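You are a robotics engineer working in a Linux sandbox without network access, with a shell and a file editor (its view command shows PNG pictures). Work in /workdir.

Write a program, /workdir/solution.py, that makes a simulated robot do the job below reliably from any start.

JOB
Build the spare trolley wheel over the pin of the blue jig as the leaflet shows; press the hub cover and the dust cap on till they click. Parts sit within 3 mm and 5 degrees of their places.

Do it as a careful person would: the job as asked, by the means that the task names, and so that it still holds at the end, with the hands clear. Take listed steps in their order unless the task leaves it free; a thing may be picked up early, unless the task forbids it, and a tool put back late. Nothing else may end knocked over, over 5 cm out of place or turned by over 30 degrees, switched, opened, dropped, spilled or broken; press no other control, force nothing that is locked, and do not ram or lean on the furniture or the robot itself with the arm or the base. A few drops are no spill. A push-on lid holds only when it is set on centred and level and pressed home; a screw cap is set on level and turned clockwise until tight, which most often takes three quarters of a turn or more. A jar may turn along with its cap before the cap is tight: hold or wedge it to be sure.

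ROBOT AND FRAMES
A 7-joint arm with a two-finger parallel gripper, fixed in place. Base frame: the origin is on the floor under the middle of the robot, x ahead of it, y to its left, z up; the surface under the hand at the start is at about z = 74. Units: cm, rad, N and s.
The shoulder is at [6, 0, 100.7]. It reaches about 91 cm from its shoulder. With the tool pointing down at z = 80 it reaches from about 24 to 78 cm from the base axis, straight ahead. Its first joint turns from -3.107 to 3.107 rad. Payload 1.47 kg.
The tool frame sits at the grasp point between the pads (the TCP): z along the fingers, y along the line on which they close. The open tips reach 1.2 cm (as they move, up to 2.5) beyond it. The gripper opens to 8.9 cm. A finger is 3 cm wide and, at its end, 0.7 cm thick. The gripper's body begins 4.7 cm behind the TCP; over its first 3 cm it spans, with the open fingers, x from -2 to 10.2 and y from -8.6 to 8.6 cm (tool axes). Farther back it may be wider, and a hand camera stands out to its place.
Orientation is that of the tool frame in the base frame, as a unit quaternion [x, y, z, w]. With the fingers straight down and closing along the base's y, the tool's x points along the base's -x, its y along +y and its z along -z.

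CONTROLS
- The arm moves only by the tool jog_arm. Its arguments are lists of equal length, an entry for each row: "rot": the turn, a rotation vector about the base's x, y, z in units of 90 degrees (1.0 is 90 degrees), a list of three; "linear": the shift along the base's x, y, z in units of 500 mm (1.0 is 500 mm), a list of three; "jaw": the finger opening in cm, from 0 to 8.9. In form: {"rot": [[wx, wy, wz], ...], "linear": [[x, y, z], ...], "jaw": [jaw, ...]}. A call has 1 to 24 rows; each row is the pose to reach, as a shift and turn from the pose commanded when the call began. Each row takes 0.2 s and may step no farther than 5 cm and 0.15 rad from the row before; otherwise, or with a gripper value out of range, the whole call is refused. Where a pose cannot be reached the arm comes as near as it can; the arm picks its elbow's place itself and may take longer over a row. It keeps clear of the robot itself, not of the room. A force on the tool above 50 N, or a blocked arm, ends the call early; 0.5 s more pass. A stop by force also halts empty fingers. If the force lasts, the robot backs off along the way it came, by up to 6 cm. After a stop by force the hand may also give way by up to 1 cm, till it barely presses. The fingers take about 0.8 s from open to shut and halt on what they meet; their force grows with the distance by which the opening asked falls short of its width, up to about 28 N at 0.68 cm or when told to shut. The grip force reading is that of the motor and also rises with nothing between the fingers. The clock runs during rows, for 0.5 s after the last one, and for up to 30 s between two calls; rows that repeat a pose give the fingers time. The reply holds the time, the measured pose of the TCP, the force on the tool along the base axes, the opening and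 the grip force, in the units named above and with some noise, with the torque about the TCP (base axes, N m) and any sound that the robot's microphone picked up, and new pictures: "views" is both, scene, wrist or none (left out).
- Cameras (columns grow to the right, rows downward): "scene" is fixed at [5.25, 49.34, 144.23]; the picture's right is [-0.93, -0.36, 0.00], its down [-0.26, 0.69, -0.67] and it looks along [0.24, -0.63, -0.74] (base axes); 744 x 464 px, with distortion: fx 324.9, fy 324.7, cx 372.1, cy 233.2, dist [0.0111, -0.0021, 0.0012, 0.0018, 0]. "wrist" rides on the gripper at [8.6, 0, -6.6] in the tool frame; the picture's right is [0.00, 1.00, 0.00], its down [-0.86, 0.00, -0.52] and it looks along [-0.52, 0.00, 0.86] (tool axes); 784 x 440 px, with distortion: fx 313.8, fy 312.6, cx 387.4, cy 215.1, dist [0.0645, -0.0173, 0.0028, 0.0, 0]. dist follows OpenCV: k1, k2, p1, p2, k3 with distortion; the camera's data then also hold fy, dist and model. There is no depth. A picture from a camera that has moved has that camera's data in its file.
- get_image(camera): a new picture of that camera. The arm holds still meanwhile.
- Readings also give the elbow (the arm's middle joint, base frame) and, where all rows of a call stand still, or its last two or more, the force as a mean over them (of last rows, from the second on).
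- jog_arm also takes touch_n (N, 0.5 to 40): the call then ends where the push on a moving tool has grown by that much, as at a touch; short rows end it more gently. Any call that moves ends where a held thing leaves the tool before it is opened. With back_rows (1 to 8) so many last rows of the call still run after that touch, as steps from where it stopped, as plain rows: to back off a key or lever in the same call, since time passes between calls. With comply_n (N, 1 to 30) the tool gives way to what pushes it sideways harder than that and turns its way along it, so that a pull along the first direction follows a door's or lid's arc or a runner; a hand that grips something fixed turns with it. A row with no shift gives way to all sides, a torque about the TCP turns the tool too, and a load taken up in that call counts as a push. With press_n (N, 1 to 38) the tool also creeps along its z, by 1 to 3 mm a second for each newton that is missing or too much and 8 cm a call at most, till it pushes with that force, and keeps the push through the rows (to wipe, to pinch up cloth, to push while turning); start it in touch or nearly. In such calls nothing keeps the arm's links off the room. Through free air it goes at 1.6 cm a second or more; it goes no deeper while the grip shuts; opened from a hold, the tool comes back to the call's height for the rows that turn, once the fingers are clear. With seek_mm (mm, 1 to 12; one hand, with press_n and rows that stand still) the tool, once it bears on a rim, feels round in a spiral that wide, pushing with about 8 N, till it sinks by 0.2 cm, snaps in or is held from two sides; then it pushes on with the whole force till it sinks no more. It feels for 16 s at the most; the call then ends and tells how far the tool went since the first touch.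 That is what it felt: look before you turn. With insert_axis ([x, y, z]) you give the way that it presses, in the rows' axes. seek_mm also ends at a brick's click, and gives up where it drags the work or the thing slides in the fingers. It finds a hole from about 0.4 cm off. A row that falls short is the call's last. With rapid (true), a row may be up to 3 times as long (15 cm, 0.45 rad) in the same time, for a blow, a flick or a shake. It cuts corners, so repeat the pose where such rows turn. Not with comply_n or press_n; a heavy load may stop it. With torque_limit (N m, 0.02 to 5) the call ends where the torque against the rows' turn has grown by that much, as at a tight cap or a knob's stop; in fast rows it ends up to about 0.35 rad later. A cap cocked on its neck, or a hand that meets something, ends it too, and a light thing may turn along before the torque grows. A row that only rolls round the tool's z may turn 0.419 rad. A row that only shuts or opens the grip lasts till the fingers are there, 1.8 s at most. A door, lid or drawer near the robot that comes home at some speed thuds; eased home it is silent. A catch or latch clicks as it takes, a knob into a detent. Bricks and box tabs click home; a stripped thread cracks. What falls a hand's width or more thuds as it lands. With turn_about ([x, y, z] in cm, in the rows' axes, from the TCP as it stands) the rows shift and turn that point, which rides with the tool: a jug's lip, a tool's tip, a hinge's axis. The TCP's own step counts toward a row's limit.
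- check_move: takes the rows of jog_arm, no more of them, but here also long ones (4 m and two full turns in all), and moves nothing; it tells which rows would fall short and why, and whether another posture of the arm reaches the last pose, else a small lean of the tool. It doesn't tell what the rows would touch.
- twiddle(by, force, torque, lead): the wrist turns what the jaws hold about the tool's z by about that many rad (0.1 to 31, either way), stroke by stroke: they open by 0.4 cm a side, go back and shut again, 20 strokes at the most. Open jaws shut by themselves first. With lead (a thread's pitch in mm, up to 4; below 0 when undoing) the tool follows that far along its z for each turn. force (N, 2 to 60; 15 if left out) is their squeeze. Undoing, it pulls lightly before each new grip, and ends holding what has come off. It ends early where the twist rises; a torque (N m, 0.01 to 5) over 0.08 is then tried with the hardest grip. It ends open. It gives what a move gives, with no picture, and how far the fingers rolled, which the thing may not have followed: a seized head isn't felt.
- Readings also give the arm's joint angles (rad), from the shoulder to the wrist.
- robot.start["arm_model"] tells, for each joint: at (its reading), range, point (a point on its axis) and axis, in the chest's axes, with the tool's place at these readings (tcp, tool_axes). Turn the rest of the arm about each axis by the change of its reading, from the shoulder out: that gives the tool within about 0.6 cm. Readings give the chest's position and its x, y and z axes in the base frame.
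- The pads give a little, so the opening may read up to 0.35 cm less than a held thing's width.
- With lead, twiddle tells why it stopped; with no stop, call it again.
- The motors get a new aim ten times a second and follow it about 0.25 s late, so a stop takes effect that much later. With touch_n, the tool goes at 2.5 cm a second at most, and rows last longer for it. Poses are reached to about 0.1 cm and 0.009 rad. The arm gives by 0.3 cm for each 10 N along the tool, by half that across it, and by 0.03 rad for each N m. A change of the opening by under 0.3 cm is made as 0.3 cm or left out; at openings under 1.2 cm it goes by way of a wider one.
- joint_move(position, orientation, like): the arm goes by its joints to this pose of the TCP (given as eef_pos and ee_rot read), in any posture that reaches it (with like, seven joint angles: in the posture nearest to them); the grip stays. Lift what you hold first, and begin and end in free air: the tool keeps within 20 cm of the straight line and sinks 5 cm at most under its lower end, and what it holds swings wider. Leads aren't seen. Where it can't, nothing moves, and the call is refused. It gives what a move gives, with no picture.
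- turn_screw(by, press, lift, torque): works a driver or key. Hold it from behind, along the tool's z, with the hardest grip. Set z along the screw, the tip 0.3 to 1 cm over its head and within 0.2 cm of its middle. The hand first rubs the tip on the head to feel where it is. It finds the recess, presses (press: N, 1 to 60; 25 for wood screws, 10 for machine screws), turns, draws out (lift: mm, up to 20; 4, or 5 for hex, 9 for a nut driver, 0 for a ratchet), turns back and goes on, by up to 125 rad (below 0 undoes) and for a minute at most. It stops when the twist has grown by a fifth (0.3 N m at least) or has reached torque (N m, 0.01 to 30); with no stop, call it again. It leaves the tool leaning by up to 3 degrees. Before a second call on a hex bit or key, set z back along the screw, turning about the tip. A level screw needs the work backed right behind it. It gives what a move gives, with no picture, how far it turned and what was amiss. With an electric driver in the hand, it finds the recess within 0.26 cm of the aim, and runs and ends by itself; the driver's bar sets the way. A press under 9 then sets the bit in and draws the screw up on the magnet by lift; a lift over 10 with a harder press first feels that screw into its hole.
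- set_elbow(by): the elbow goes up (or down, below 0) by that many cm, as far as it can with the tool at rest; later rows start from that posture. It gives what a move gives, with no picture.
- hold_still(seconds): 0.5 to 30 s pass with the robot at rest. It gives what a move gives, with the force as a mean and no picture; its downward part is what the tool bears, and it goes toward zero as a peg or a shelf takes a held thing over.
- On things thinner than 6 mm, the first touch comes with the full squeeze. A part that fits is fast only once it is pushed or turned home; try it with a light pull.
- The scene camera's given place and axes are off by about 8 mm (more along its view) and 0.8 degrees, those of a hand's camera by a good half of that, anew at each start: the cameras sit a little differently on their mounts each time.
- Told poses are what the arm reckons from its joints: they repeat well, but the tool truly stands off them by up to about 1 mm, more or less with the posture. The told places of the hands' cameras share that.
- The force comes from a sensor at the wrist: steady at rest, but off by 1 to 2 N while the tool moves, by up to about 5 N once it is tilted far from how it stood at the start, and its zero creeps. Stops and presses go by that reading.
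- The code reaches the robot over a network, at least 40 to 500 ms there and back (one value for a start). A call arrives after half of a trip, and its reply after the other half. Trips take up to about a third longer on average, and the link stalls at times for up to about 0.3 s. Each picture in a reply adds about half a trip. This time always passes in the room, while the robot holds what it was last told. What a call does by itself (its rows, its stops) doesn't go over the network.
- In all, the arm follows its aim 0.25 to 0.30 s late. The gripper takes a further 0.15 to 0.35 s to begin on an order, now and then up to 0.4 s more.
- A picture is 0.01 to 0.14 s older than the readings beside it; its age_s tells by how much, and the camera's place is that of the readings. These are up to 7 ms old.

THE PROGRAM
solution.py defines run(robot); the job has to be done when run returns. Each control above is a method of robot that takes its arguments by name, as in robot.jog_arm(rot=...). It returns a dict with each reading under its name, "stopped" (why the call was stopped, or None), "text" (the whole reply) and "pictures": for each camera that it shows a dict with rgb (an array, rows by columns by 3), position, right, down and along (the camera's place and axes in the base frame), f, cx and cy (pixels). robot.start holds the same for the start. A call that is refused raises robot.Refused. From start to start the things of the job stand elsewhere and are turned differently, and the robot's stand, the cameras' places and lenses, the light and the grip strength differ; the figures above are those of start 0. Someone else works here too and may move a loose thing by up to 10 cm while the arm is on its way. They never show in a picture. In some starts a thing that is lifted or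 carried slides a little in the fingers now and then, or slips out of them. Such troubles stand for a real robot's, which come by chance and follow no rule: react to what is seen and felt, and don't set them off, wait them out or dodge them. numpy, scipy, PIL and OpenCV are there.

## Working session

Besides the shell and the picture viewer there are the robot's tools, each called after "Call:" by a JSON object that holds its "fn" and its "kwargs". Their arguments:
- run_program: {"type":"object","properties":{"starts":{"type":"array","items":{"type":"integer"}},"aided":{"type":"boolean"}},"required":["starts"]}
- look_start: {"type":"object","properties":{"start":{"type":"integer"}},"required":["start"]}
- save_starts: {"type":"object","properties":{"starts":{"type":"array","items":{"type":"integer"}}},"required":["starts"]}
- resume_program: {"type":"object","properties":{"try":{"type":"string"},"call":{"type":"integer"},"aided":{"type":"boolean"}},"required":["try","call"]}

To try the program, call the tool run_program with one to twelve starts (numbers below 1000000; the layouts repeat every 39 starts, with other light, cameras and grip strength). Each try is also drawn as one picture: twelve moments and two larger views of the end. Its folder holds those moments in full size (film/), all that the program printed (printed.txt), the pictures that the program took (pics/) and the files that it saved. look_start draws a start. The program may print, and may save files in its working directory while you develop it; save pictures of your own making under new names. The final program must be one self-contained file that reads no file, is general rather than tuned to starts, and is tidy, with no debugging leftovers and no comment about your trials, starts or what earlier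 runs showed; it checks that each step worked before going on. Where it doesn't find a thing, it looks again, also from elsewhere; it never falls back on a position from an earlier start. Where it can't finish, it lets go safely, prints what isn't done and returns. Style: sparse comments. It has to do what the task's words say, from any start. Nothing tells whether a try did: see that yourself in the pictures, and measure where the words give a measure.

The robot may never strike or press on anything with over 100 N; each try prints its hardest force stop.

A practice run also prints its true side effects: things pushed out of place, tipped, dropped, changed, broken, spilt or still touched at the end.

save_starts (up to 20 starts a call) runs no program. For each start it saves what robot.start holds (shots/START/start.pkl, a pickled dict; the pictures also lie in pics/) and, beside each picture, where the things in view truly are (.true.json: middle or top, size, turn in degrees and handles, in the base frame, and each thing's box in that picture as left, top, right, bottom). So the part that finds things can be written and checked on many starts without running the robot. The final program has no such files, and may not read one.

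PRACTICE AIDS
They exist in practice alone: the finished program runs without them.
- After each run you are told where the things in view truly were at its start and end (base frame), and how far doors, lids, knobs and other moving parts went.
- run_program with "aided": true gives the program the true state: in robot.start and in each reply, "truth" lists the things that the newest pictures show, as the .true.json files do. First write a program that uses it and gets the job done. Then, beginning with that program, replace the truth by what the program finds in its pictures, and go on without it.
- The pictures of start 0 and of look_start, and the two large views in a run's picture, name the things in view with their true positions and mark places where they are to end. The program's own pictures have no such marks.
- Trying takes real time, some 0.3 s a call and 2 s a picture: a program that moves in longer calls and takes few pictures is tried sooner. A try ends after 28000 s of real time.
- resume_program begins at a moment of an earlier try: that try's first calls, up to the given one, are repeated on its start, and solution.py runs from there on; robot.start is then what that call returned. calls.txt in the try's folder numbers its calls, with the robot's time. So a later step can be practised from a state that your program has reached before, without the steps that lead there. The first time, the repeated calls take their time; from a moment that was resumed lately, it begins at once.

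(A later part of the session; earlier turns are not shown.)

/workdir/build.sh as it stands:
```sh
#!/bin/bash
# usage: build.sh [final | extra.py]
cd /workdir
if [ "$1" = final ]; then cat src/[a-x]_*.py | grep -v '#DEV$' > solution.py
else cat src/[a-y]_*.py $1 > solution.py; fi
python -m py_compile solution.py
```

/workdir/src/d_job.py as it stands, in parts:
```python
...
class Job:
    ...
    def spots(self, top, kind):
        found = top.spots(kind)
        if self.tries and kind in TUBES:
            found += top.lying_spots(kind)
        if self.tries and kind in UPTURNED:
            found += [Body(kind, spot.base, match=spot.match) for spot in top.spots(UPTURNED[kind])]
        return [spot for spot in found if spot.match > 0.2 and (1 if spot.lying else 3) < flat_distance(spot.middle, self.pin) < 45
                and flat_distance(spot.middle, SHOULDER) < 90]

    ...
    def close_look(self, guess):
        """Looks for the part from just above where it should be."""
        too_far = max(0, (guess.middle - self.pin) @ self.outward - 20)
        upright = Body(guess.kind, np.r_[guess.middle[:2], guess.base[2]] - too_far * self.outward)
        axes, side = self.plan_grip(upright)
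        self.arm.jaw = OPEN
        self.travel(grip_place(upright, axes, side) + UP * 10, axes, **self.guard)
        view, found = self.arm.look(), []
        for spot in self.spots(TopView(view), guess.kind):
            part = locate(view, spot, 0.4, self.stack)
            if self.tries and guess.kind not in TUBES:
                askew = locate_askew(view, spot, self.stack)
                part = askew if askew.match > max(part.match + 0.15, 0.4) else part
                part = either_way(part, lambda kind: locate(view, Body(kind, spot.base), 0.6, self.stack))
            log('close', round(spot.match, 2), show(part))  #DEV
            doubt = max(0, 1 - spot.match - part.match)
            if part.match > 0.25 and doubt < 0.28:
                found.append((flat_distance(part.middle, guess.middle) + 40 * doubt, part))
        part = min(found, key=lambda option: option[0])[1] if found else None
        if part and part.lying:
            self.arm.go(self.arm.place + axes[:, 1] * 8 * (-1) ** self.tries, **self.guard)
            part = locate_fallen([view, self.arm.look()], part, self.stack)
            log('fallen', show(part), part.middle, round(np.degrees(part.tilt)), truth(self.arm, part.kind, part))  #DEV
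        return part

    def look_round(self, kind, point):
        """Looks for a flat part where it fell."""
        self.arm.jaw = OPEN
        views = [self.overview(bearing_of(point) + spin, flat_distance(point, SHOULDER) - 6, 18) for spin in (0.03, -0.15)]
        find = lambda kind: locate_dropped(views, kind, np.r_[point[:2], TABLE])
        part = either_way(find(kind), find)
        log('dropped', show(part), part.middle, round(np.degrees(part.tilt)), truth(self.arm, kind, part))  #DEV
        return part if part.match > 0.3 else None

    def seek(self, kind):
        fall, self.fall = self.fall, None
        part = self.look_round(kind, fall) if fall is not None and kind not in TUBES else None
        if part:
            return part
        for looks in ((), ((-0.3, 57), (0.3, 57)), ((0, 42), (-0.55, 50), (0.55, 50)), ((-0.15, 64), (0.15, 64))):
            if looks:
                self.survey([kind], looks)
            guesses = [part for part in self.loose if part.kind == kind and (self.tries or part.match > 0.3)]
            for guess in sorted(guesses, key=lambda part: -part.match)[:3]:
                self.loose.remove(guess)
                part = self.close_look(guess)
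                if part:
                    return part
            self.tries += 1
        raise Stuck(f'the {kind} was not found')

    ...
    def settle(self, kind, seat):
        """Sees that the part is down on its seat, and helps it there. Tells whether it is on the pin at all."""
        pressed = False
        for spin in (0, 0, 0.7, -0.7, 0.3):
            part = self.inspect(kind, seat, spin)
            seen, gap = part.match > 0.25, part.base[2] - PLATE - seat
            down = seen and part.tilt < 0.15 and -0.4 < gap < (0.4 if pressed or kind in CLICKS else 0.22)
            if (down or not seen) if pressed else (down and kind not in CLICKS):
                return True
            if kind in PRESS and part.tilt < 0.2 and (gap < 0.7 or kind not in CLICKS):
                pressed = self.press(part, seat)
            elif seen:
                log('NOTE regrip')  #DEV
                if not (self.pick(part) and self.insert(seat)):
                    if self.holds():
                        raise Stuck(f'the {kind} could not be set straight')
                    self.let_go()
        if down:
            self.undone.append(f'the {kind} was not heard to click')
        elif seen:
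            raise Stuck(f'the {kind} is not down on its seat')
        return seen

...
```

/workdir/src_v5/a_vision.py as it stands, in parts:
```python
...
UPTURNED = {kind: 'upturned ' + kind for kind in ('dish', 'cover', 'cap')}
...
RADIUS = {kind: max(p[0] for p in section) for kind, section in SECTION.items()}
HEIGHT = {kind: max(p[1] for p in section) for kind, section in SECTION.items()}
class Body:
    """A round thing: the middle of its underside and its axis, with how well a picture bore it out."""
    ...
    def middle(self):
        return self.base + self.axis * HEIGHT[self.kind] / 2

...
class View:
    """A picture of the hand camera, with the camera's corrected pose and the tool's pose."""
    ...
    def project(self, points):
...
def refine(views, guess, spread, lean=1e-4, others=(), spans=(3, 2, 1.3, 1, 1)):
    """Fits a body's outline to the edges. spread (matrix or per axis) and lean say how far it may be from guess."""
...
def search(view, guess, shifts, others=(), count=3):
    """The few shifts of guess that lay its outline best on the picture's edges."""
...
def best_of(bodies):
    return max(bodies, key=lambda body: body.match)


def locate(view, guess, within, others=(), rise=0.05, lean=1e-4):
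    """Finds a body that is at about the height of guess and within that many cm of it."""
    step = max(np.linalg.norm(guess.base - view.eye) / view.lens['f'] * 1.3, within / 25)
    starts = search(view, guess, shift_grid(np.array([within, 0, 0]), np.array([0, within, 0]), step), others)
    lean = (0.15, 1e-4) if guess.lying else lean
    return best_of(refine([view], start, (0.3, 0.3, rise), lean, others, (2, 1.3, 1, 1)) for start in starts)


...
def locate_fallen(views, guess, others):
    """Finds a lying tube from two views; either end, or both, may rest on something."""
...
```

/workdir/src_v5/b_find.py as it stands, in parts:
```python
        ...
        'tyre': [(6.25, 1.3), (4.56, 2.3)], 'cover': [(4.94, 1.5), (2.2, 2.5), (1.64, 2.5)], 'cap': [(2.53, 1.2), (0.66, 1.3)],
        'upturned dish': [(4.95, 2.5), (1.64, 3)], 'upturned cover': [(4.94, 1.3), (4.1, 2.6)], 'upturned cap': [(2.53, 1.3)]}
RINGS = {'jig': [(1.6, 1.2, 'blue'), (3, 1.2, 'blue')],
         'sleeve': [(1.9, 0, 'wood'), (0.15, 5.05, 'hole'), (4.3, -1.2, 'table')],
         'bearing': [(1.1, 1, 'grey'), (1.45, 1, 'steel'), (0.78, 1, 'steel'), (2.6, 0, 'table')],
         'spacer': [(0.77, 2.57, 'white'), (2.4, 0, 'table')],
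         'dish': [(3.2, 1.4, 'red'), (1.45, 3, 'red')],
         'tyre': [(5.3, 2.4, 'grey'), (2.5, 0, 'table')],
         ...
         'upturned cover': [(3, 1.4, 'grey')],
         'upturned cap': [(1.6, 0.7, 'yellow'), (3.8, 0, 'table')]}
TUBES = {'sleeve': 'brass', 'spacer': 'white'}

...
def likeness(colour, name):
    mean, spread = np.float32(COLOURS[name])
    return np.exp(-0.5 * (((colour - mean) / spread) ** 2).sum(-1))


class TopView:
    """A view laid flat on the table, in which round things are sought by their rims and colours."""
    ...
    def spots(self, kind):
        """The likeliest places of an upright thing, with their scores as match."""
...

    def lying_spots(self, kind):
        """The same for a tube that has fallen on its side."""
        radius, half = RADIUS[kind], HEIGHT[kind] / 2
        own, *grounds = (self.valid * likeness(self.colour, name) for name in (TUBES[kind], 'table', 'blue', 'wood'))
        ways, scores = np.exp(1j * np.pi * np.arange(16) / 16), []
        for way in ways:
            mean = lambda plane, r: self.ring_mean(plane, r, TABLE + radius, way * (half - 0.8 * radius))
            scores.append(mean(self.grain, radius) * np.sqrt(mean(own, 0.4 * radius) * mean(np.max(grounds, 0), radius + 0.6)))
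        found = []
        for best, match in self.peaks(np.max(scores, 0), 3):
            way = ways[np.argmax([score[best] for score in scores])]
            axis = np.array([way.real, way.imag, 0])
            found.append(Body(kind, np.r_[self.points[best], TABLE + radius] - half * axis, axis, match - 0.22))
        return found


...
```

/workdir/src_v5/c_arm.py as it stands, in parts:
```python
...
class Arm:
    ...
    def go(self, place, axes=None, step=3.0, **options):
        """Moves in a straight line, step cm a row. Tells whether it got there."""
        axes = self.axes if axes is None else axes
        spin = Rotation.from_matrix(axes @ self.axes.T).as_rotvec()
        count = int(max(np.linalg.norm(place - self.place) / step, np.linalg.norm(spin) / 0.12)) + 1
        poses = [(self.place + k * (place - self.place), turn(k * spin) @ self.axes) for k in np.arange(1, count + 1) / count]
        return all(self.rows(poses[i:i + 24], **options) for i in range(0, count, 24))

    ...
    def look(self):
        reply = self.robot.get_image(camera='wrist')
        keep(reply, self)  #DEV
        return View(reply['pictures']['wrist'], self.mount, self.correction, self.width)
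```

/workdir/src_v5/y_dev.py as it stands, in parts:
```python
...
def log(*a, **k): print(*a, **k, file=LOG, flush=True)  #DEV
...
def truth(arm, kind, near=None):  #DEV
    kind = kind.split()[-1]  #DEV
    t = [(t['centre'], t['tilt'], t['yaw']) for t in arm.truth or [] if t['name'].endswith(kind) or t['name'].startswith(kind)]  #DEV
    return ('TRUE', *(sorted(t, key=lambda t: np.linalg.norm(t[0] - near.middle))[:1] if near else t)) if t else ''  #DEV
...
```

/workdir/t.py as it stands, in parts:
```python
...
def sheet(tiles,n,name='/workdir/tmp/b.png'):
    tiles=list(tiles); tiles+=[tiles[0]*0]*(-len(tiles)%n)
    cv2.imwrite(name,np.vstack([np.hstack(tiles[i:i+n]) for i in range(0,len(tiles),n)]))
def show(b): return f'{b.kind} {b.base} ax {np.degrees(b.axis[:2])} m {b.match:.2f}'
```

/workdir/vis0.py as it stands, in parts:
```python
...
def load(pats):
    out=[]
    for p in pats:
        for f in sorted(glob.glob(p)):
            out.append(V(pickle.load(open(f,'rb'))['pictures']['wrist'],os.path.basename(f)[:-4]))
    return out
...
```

```bash
cd /workdir && cat t.py e22.py; grep -nE "picture|^sight|^close|STEP|^loose" runs/034_start229/log.txt | sed -n 14,40p | cut -c1-100; grep -nE "picture|^sight|^close|STEP|^loose" runs/034_start227/log.txt | sed -n 9,50p | cut -c1-60; grep -h "^loose" runs/034_start227/log.txt | head -3
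```

```text
import sys,pickle,glob,os,json,time
exec(open('/workdir/src/a_vision.py').read()); exec(open('/workdir/src/b_find.py').read())
NAME={'axle sleeve':'sleeve','ball bearing':'bearing','spacer tube':'spacer','hub dish':'dish','wheel tyre':'tyre','hub cover':'cover','dust cap':'cap'}
np.set_printoptions(precision=3,suppress=True,linewidth=200)
a=np.radians(31.15)
MOUNT=(np.array([[0,1,0],[-np.cos(a),0,-np.sin(a)],[-np.sin(a),0,np.cos(a)]]).T,np.array([8.62,.04,-6.635]))
CAL0=np.load('/workdir/cal0.npy')
def L(f,cal=CAL0):
    d=pickle.load(open(f,'rb')); return View(d['pictures']['wrist'],MOUNT,cal,d['state']['width'])
def draw(v,bodies,size=480,others=(),fingers=False,pad=.6):
    P=[v.project(v.outline(b,[o for o in list(bodies)+list(others) if o is not b])[0]) for b in bodies]; uv=np.vstack(P)
    m=(uv.min(0)+uv.max(0))/2; k=size/2/(np.ptp(uv,axis=0).max()*pad); A=np.array([[k,0,size/2-k*m[0]],[0,k,size/2-k*m[1]]])
    im=cv2.warpAffine((255*(v.rgb[:,:,::-1]/255.)**.6).astype(np.uint8),A,(size,size),flags=cv2.INTER_CUBIC)
    for p,c in zip(P,[(0,255,0),(0,0,255),(255,255,0),(255,0,255)]*3):
        for q in p@A[:,:2].T+A[:,2]: cv2.circle(im,(int(q[0]*4),int(q[1]*4)),4,c,-1,cv2.LINE_AA,2)
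    return im
def sheet(tiles,n,name='/workdir/tmp/b.png'):
    tiles=list(tiles); tiles+=[tiles[0]*0]*(-len(tiles)%n)
    cv2.imwrite(name,np.vstack([np.hstack(tiles[i:i+n]) for i in range(0,len(tiles),n)]))
def show(b): return f'{b.kind} {b.base} ax {np.degrees(b.axis[:2])} m {b.match:.2f}'
exec(open('t.py').read())
def V(f):
    d=pickle.load(open(f,'rb')); return View(d['pictures']['wrist'],d['mount'],d['cal'],d['state']['width']),d
C=[('026_start200',33,'dish',[56,5]),('026_start204',32,'dish',[53,13]),('026_start205',32,'dish',[61,10]),('026_start206',36,'dish',[56.5,18.2]),
('026_start201',110,'cap',[54.5,10.2]),('026_start203',75,'cap',[47.4,0]),('026_start207',64,'cap',[43.6,9.6]),('028_start214',49,'cap',[60.3,9.1])]
T=[]
for r,n,k,p in C:
    v,d=V(f'runs/{r}/v{n-1:03d}.pkl'); t=[(t['centre'],t['tilt']) for t in d['truth'] if k in t['name']]; print(r,t)
    m=v.project(np.r_[t[0][0] if t else [*p,75]]); h=110 if k=='dish' else 60
    A=np.array([[160/h,0,160-160/h*m[0]],[0,160/h,160-160/h*m[1]]])
    T.append(cv2.warpAffine((255*(v.rgb[:,:,::-1]/255.)**.6).astype(np.uint8),A,(320,320),flags=cv2.INTER_CUBIC))
sheet(T,4)
30:  picture 11
31:close 0.39 sleeve [73.54 -2.34 75.19] ax [0. 0.] m 0.53
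34:  picture 12
44:STEP sleeve 1
46:  picture 13
48:  picture 14
50:  picture 15
51:loose dish [71. 36.] 0.80; tyre [48. 30.] 0.79; cap [60.  1.] 0.76; bearing [67. 21.] 0.76; space
53:  picture 16
55:  picture 17
57:  picture 18
59:  picture 19
60:loose dish [71. 36.] 0.80; tyre [48. 30.] 0.79; cap [60.  1.] 0.76; bearing [67. 21.] 0.76; space
62:  picture 20
64:  picture 21
66:  picture 22
67:loose dish [71. 36.] 0.80; tyre [48. 30.] 0.79; cap [60.  1.] 0.76; bearing [67. 21.] 0.76; space
69:  picture 23
70:close 0.38 sleeve [66.71  5.83 74.6 ] ax [-41.1  39.9] m 0.51
72:  picture 24
76:  picture 25
85:  picture 26
86:sight sleeve [58.96 15.49 83.02] ax [-0.2  0.2] m 0.00 | sleeve [58.53 15.77 83.02] ax [-0.3 -0.2
106:  picture 27
108:  picture 28
111:  picture 29
114:  picture 30
20:  picture 8
24:  picture 9
26:  picture 10
27:loose cap [62. 10.] 0.85; tyre [49. 37.] 0.80; dish [66. 
28:STEP sleeve 0
30:  picture 11
31:close 0.45 sleeve [70.17  7.91 75.19] ax [0. 0.] m 0.81
32:close 0.28 sleeve [66.1   9.83 75.2 ] ax [-0. -0.] m 0.15
35:  picture 12
43:  picture 13
44:sight sleeve [53.91 20.33 83.  ] ax [0.2 0.1] m 0.00 | sl
56:  picture 14
58:STEP bearing 0
61:  picture 15
62:close 0.46 bearing [50.85 -2.82 74.  ] ax [-0. -0.] m 0.5
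63:close 0.34 bearing [ 57.77 -12.51  74.  ] ax [0. 0.] m 0.
64:close 0.21 bearing [ 40.75 -11.43  74.  ] ax [-0. -0.] m 
68:  picture 16
76:  picture 17
77:sight bearing [53.09 19.88 82.98] ax [0.2 0.4] m 0.00 | b
90:  picture 18
92:STEP spacer 0
94:  picture 19
95:close 0.24 spacer [69.35 60.43 74.  ] ax [-0.  0.] m 0.22
97:  picture 20
99:  picture 21
100:loose cap [62. 10.] 0.85; tyre [49. 37.] 0.80; dish [66.
102:  picture 22
103:close 0.24 spacer [69.38 60.4  74.  ] ax [ 0. -0.] m 0.2
105:  picture 23
106:close 0.21 spacer [ 42.01 -10.84  74.  ] ax [0. 0.] m 0.
107:close 0.22 spacer [ 27.94 -11.62  74.9 ] ax [-4.4 57.1] 
109:  picture 24
113:  picture 25
117:STEP spacer 2
120:  picture 26
122:  picture 27
123:loose cap [62. 10.] 0.85; tyre [49. 37.] 0.80; dish [66.
125:  picture 28
126:close 0.66 spacer [ 57.96 -11.69  74.  ] ax [-0.  0.] m 
129:  picture 29
133:STEP spacer 4
loose cap [62. 10.] 0.85; tyre [49. 37.] 0.80; dish [66. 25.] 0.77; bearing [51. -3.] 0.71; bearing [69. -3.] 0.70; cover [40. 13.] 0.63; sleeve [70.  8.] 0.52; spacer [67. 58.] 0.31; bearing [62. 53.] 0.27; spacer [ 42. -11.] 0.25; bearing [69. 53.] 0.22; spacer [48. -9.] 0.22; spacer [86. 35.] 0.21; spacer [86. 27.] 0.20;
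loose cap [62. 10.] 0.85; tyre [49. 37.] 0.80; dish [66. 25.] 0.77; bearing [69. -3.] 0.70; cover [40. 13.] 0.63; bearing [62. 53.] 0.27; bearing [69. 53.] 0.22; spacer [67. 58.] 0.30; spacer [ 42. -11.] 0.24; spacer [79. 36.] 0.22; spacer [49. -9.] 0.21;
loose cap [62. 10.] 0.85; tyre [49. 37.] 0.80; dish [66. 25.] 0.77; bearing [69. -3.] 0.70; cover [40. 13.] 0.63; bearing [62. 53.] 0.27; bearing [69. 53.] 0.22; spacer [ 58. -12.] 0.63; spacer [67. 58.] 0.31; spacer [79. 36.] 0.21;
```

```bash
cd /workdir && python - <<'E'
import glob,re,collections,numpy as np
D=collections.defaultdict(list)
for f in glob.glob('runs/02[0-9]_*/log.txt')+glob.glob('runs/03*/log.txt'):
    last=None
    for l in open(f):
        if l.startswith('inspect'):
            k=l.split()[1]; last=(k,float(re.search(r'level (\S+)',l)[1]),float(re.search(r' m (\S+)',l)[1]))
        if l.startswith('STEP') and l.split()[2]=='0' and last:
            k=last[0]+('2' if last[0]=='bearing' and last[1]>2 else ''); D[k].append(last[1:]); last=None
    if last and last[0]=='cap': D['cap'].append(last[1:])
for k,v in D.items():
    v=np.array(v); print(k,len(v),'level',np.percentile(v[:,0],[0,2,10,50,90,98,100]).round(2),'m',np.percentile(v[:,1],[0,2,10,50]).round(2))
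E
```

```text
sleeve 81 level [-0.36 -0.32 -0.15 -0.03  0.06  0.08  0.13] m [0.54 0.59 0.64 0.72]
bearing 81 level [-0.23 -0.16 -0.11 -0.01  0.09  0.16  0.23] m [0.41 0.42 0.46 0.65]
spacer 64 level [0.75 0.77 0.87 0.96 1.05 1.11 1.2 ] m [0.4  0.43 0.48 0.58]
dish 59 level [-0.18 -0.1  -0.06 -0.02  0.02  0.07  0.11] m [0.49 0.51 0.56 0.67]
tyre 59 level [0.63 0.66 0.7  0.73 0.79 0.84 0.88] m [0.39 0.46 0.53 0.61]
cover 57 level [1.83 1.87 1.97 2.13 2.17 2.21 2.26] m [0.33 0.36 0.41 0.54]
bearing2 56 level [3.55 3.56 3.61 3.71 3.8  3.86 3.87] m [0.44 0.44 0.45 0.64]
cap 55 level [3.64 3.69 3.7  3.76 3.83 4.12 4.29] m [0.22 0.22 0.75 0.83]
```

```bash
cd /workdir && cat > e26.py <<'E'
exec(open('t.py').read())
def V(f):
    d=pickle.load(open(f,'rb')); return View(d['pictures']['wrist'],d['mount'],d['cal'],d['state']['width']),d
T=[]
for r,n,p in [('034_start227',10,[58,-11.7,76]),('034_start227',20,[58,-11.7,76]),('034_start227',26,[58,-11.7,76]),('034_start227',25,[27.7,-9.7,75]),('034_start229',13,[65,7.4,74.6]),('034_start229',26,[58.9,15.5,85])]:
    v,d=V(f'runs/{r}/v{n:03d}.pkl'); im=np.ascontiguousarray(d['pictures']['wrist']['rgb'][:,:,::-1]); m=v.project(np.array(p,float))
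    cv2.circle(im,(int(m[0]),int(m[1])),22,(0,255,0),1); T.append(im)
sheet(T,2)
E
python e26.py
```

```text
(no output)
```

View /workdir/tmp/b.png

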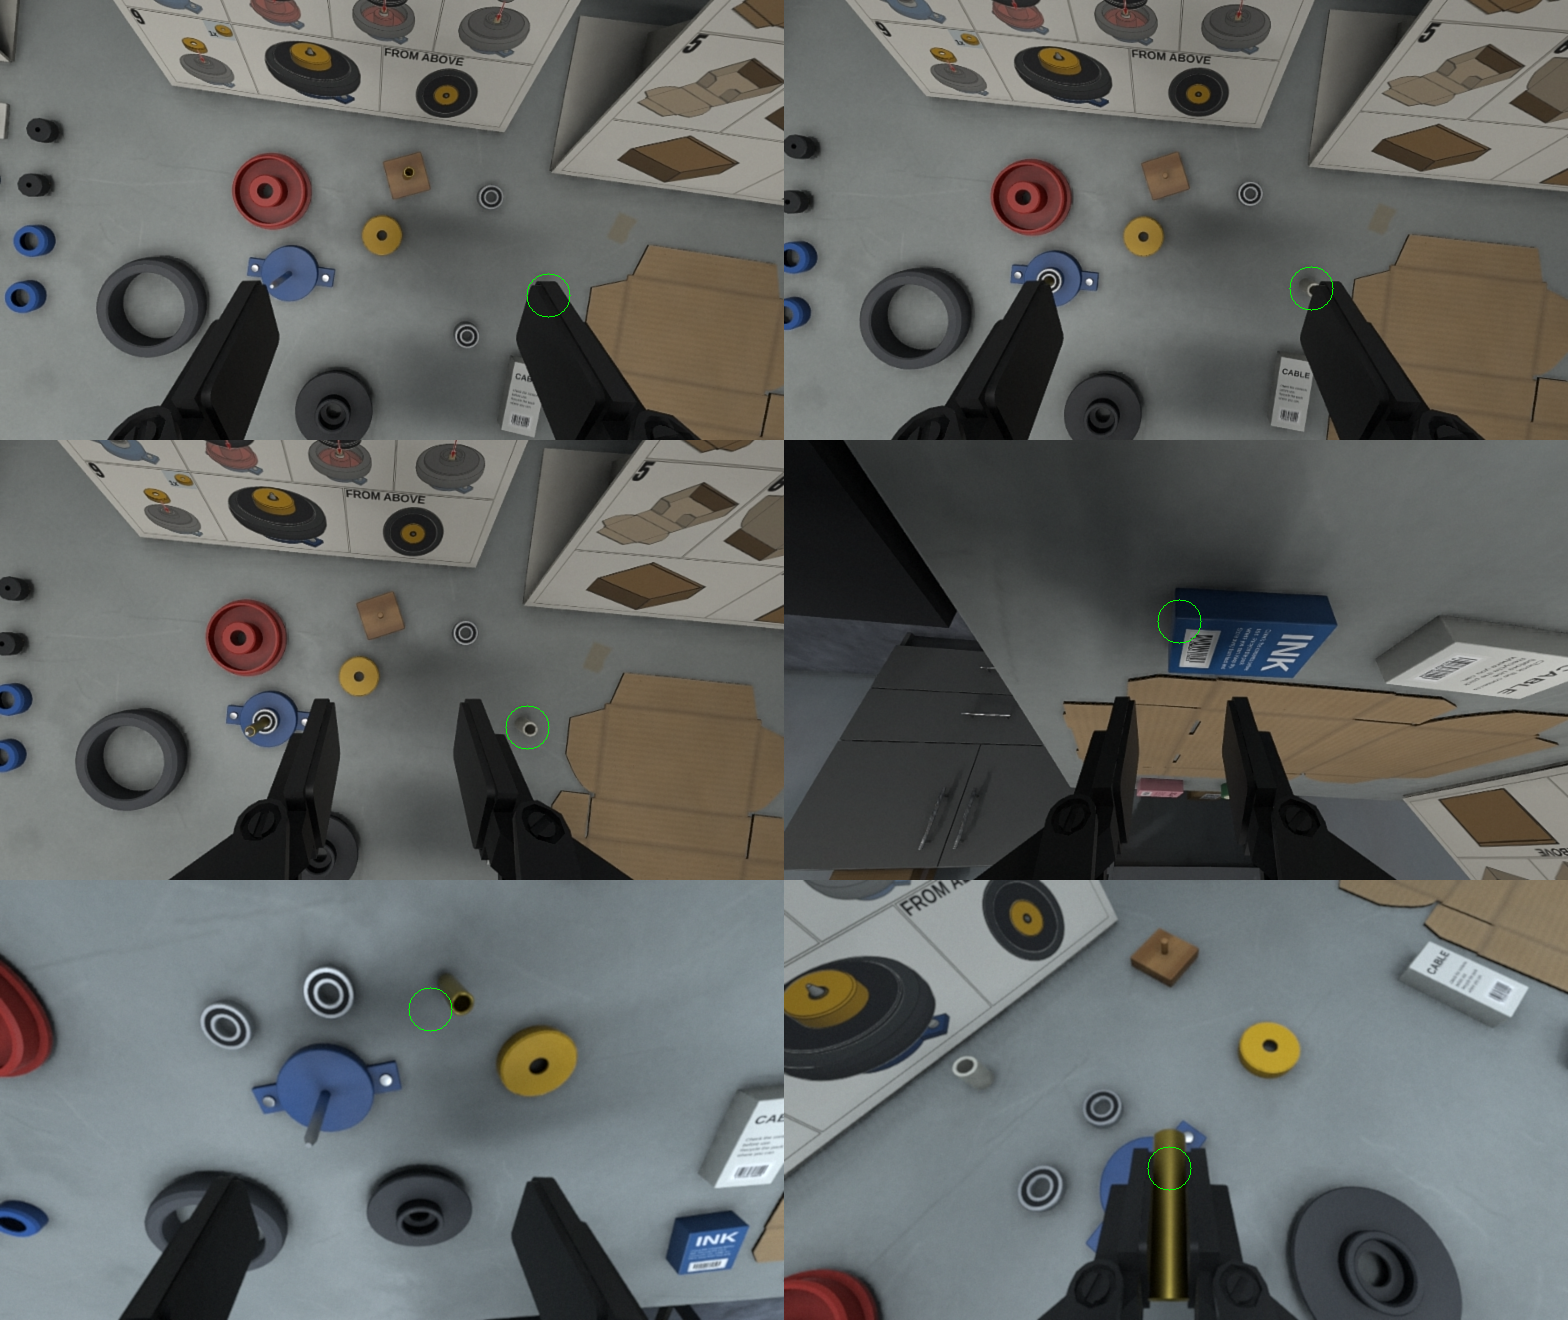

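```bash
cd /workdir && python - <<'E'
s=open('src/b_find.py').read()
s=s.replace("""        'upturned dish': [(4.95, 2.5), (1.64, 3)], 'upturned cover': [(4.94, 1.3), (4.1, 2.6)], 'upturned cap': [(2.53, 1.3)]}
""","""        'upturned dish': [(4.95, 2.5), (1.64, 3)], 'upturned cover': [(4.94, 1.3), (4.1, 2.6)], 'upturned cap': [(2.53, 1.3)],
        'stray sleeve': [(0.45, 5.05)]}
""")
s=s.replace("""         'upturned cap': [(1.6, 0.7, 'yellow'), (3.8, 0, 'table')]}
""","""         'upturned cap': [(1.6, 0.7, 'yellow'), (3.8, 0, 'table')],
         'stray sleeve': [(0.52, 5.05, 'brass'), (0.15, 5.05, 'hole'), (2.4, 0, 'table')]}
""")
s=s.replace('''    def lying_spots(self, kind):
        """The same for a tube that has fallen on its side."""
        radius, half = RADIUS[kind], HEIGHT[kind] / 2
        own, *grounds = (self.valid * likeness(self.colour, name) for name in (TUBES[kind], 'table', 'blue', 'wood'))
''','''    def lying_spots(self, kind, jig):
        """The same for a tube that has fallen on its side."""
        radius, half = RADIUS[kind], HEIGHT[kind] / 2
        own, table, blue, wood = (self.valid * likeness(self.colour, name) for name in (TUBES[kind], 'table', 'blue', 'wood'))
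        ground = np.max([table, wood, blue * (np.linalg.norm(self.points - jig.base[:2], axis=-1) < 8)], 0)
''')
s=s.replace("mean(np.max(grounds, 0), radius + 0.6)","mean(ground, radius + 0.6)")
open('src/b_find.py','w').write(s)
E
cat > e27.py <<'E'
exec(open('t.py').read())
def V(f):
    d=pickle.load(open(f,'rb')); return View(d['pictures']['wrist'],d['mount'],d['cal'],d['state']['width']),d
jig=Body('jig',[60.5,16,74])
for n in range(13,25):
    v,d=V(f'runs/034_start229/v{n:03d}.pkl'); t=TopView(v)
    print(n,[(s.base[:2].round(1),round(s.match,2)) for s in t.spots('stray sleeve')],'| lying',[(s.middle[:2].round(1),round(s.match,2)) for s in t.lying_spots('sleeve',jig)][:1])
    s=t.spots('stray sleeve')[0]; print('    ',show(locate(v,Body('sleeve',s.base),0.4)))
jig=Body('jig',[55.5,21,74])
for n in (20,21,23):
    v,d=V(f'runs/034_start227/v{n:03d}.pkl'); t=TopView(v)
    print(n,[(s.middle[:2].round(1),round(s.match,2)) for s in t.lying_spots('spacer',jig)],[(s.base[:2].round(1),round(s.match,2)) for s in t.spots('stray sleeve')])
E
python e27.py
```

```text
13 [(array([61.9,  2.2]), 0.53), (array([66.4,  6.1]), 0.39), (array([68.2, 12.7]), 0.15)] | lying [(array([65. ,  5.3]), -0.06)]
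     sleeve [61.723  2.24  73.997] ax [ 0. -0.] m 0.13
14 [(array([60.4,  0.5]), 0.27), (array([66.4,  6.1]), 0.25), (array([83. ,  4.7]), 0.24)] | lying [(array([87.5, 36.8]), 0.02)]
     sleeve [59.945  0.553 73.999] ax [ 0. -0.] m 0.27
15 [(array([59.4,  3.8]), 0.52), (array([66.4,  6.1]), 0.33), (array([76.1, 18.7]), 0.2)] | lying [(array([66.8,  4.5]), 0.37)]
     sleeve [59.356  3.765 73.999] ax [ 0. -0.] m 0.22
16 [(array([62. ,  2.7]), 0.5), (array([66.4,  6.2]), 0.45), (array([73.4,  0.2]), 0.13)] | lying [(array([64.8,  5.1]), 0.01)]
     sleeve [62.042  2.64  74.004] ax [ 0. -0.] m 0.16
17 [(array([58.8,  1.8]), 0.32), (array([66.4,  6.2]), 0.31), (array([71.4, -0.8]), 0.15)] | lying [(array([68.1,  5.5]), 0.05)]
     sleeve [58.926  1.942 74.001] ax [-0. -0.] m 0.24
18 [(array([59.6, -0.7]), 0.38), (array([66.3,  6.1]), 0.35), (array([83. ,  4.4]), 0.22)] | lying [(array([66.9,  7.7]), 0.16)]
     sleeve [59.489 -0.758 73.998] ax [ 0. -0.] m 0.23
19 [(array([58. ,  4.5]), 0.45), (array([66.4,  6. ]), 0.27), (array([75.1, 19.2]), 0.16)] | lying [(array([67.4,  4.6]), 0.43)]
     sleeve [57.993  4.483 74.   ] ax [0. 0.] m 0.21
20 [(array([62.2,  2.7]), 0.46), (array([66.4,  6.2]), 0.43), (array([73.5,  0.2]), 0.13)] | lying [(array([64.8,  5.1]), 0.04)]
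     sleeve [62.12   2.651 74.   ] ax [0. 0.] m 0.16
21 [(array([61. ,  1.5]), 0.42), (array([66.3,  6.1]), 0.34), (array([77.2, 17.2]), 0.2)] | lying [(array([86.6, 35. ]), 0.02)]
     sleeve [60.926  1.535 74.   ] ax [-0. -0.] m 0.27
22 [(array([76.7, 18.5]), 0.2), (array([73.1,  0.4]), 0.18), (array([83.2,  5.2]), 0.17)] | lying [(array([ 62. , -22.9]), 0.0)]
     sleeve [76.734 18.395 73.999] ax [0. 0.] m 0.28
23 [(array([62.8, -0.4]), 0.59), (array([66.3,  6.2]), 0.4), (array([68.8,  3.5]), 0.18)] | lying [(array([65. ,  7.4]), 0.38)]
     sleeve [62.757 -0.48  73.998] ax [0. 0.] m 0.16
24 [(array([61.7, -1.2]), 0.55), (array([66.3,  6.2]), 0.41), (array([67.4,  2.4]), 0.19)] | lying [(array([65.7,  8. ]), 0.33)]
     sleeve [61.741 -1.187 74.001] ax [-0.  0.] m 0.15
20 [(array([ 74. , -26.4]), 0.11), (array([69.1, -3. ]), 0.11), (array([ 74. , -20.1]), 0.1)] [(array([62.7,  9.6]), 0.28), (array([79.3,  5. ]), 0.2), (array([68.8, -2.2]), 0.1)]
21 [(array([55.6, 20.7]), 0.08), (array([77.7, 18.3]), 0.07), (array([78.2,  0.7]), 0.04)] [(array([61.4, 12.7]), 0.44), (array([69.1, 14.1]), 0.15), (array([68.6, 10.7]), 0.15)]
23 [(array([ 48.2, -12. ]), 0.09), (array([ 40.5, -11.2]), 0.08), (array([ 27.6, -10.2]), 0.07)] [(array([41.3,  3.1]), 0.04), (array([45.1,  5.3]), 0.04), (array([ 32.9, -11.8]), 0.03)]
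```

```bash
cd /workdir && sed -i "s/(0.15, 5.05, 'hole'), (2.4, 0, 'table')\]}/(0.15, 5.05, 'hole'), (1.2, 5.05, 'table')]}/" src/b_find.py && python e27.py | cut -c1-150
```

```text
13 [(array([66.4,  6.1]), 0.38), (array([68.2, 12.7]), 0.15), (array([67.6, 18.4]), 0.14)] | lying [(array([65. ,  5.3]), -0.06)]
     sleeve [66.336  6.133 73.997] ax [-0. -0.] m 0.79
14 [(array([66.4,  6.1]), 0.24), (array([76.7, 16.5]), 0.2), (array([66.8, 18.6]), 0.12)] | lying [(array([87.5, 36.8]), 0.02)]
     sleeve [66.375  5.91  73.999] ax [ 0. -0.] m 0.47
15 [(array([66.4,  6.1]), 0.31), (array([76.1, 18.7]), 0.2), (array([65.3,  9.5]), 0.16)] | lying [(array([66.8,  4.5]), 0.37)]
     sleeve [66.449  5.78  73.998] ax [-0. -0.] m 0.43
16 [(array([66.4,  6.2]), 0.44), (array([68.3, 13.2]), 0.08), (array([74.8,  2.6]), 0.06)] | lying [(array([64.8,  5.1]), 0.01)]
     sleeve [66.291  6.17  73.992] ax [0. 0.] m 0.69
17 [(array([66.4,  6.2]), 0.3), (array([65.7, 13.6]), 0.1), (array([65., 20.]), 0.1)] | lying [(array([68.1,  5.5]), 0.05)]
     sleeve [66.422  6.126 73.998] ax [0. 0.] m 0.47
18 [(array([66.3,  6.1]), 0.34), (array([76.1, 15.5]), 0.2), (array([65.5,  3.5]), 0.15)] | lying [(array([66.9,  7.7]), 0.16)]
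     sleeve [66.355  6.243 73.997] ax [0. 0.] m 0.48
19 [(array([66.4,  6. ]), 0.26), (array([75.1, 19.2]), 0.16), (array([63.5, 10.4]), 0.15)] | lying [(array([67.4,  4.6]), 0.43)]
     sleeve [66.485  5.966 74.001] ax [-0.  0.] m 0.49
20 [(array([66.4,  6.2]), 0.43), (array([68.5, 13.2]), 0.09), (array([74.9,  2.6]), 0.08)] | lying [(array([64.8,  5.1]), 0.04)]
     sleeve [66.307  6.134 73.991] ax [0. 0.] m 0.64
21 [(array([66.3,  6.1]), 0.33), (array([77.2, 17.2]), 0.19), (array([68.1, 13.1]), 0.13)] | lying [(array([86.6, 35. ]), 0.02)]
     sleeve [66.39   6.166 73.999] ax [0. 0.] m 0.46
22 [(array([76.7, 18.5]), 0.2), (array([66.4,  6. ]), 0.16), (array([67.5, 15.1]), 0.13)] | lying [(array([ 62. , -22.9]), 0.0)]
     sleeve [76.734 18.395 73.999] ax [0. 0.] m 0.28
23 [(array([66.3,  6.2]), 0.38), (array([68.8,  3.5]), 0.17), (array([69.2, 10. ]), 0.16)] | lying [(array([65. ,  7.4]), 0.38)]
     sleeve [66.256  6.216 73.996] ax [-0. -0.] m 0.56
24 [(array([66.3,  6.2]), 0.39), (array([67.4,  2.4]), 0.18), (array([68. ,  9.2]), 0.14)] | lying [(array([65.7,  8. ]), 0.33)]
     sleeve [66.308  6.224 74.   ] ax [-0.  0.] m 0.54
20 [(array([ 74. , -26.4]), 0.11), (array([69.1, -3. ]), 0.11), (array([ 74. , -20.1]), 0.1)] [(array([ 87.3, -18.1]), 0.11), (array([68.8, -2.2]), 0.
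21 [(array([55.6, 20.7]), 0.08), (array([77.7, 18.3]), 0.07), (array([78.2,  0.7]), 0.04)] [(array([55.3, 22.5]), 0.2), (array([69.1, 14.1]), 0.13), (
23 [(array([ 48.2, -12. ]), 0.09), (array([ 40.5, -11.2]), 0.08), (array([ 27.6, -10.2]), 0.07)] [(array([ 33.5, -16.1]), 0.03), (array([ 32.8, -11.8]
```

```bash
cd /workdir && python - <<'E'
s=open('src/d_job.py').read()
s=s.replace("""            found += top.lying_spots(kind)
        if self.tries and kind in UPTURNED:
            found += [Body(kind, spot.base, match=spot.match) for spot in top.spots(UPTURNED[kind])]
""","""            found += top.lying_spots(kind, self.stack[0])
        for other in ('upturned ' + kind, 'stray ' + kind):
            if self.tries and other in RINGS:
                found += [Body(kind, spot.base, match=spot.match) for spot in top.spots(other)]
""")
old=s[s.index("        part = min(found, key=lambda option: option[0])[1] if found else None"):s.index("    def look_round")]
new='''        found = [part for _, part in sorted(found, key=lambda option: option[0])]
        if any(part.lying for part in found):
            # From one side alone, a standing tube looks much like a lying one.
            self.arm.go(self.arm.place + axes[:, 1] * 8 * (-1) ** self.tries, **self.guard)
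            views = [view, self.arm.look()]
            found = [best_of(locate_fallen(views, part, self.stack) if part.lying else
                             refine(views, part, (0.3, 0.3, 0.05), others=self.stack) for part in found)]
            log('fallen', show(found[0]), found[0].middle, round(np.degrees(found[0].tilt)), truth(self.arm, guess.kind, found[0]))  #DEV
        return found[0] if found else None

'''
s=s.replace(old,new)
s=s.replace("((), ((-0.3, 57), (0.3, 57)), ((0, 42), (-0.55, 50), (0.55, 50)), ((-0.15, 64), (0.15, 64)))","((), ((-0.3, 49), (0.3, 49)), ((0, 42), (-0.55, 57), (0.55, 57)), ((-0.15, 64), (0.15, 64)))")
s=s.replace("part.tilt < 0.15 and -0.4 < gap","part.tilt < 0.15 and -0.6 < gap")
open('src/d_job.py','w').write(s)
E
./build.sh; cat x5.py
```

```text
del STEPS[3:]
_sight = Job.sight
DROPPED = set()
def sight(self):
    arm, kind = self.arm, self.held.kind
    if kind in TUBES and kind not in DROPPED:
        DROPPED.add(kind)
        rng = np.random.default_rng(int(abs(arm.correction[0]) * 1e6) + len(DROPPED))
        way = unit((self.pin - arm.place) * [1, 1, 0])
        arm.go(arm.place + UP * rng.uniform(1.5, 4) + way * 0.1, turn(arm.axes[:, 1] * rng.choice([-1, 1]) * rng.uniform(.1, .25)) @ arm.axes)
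        arm.jaw = arm.width + 1.0
        arm.go(arm.place + UP * 3 + way * rng.uniform(0, 2), step=1)
        arm.grip(0)
        return False
    return _sight(self)
Job.sight = sight
```

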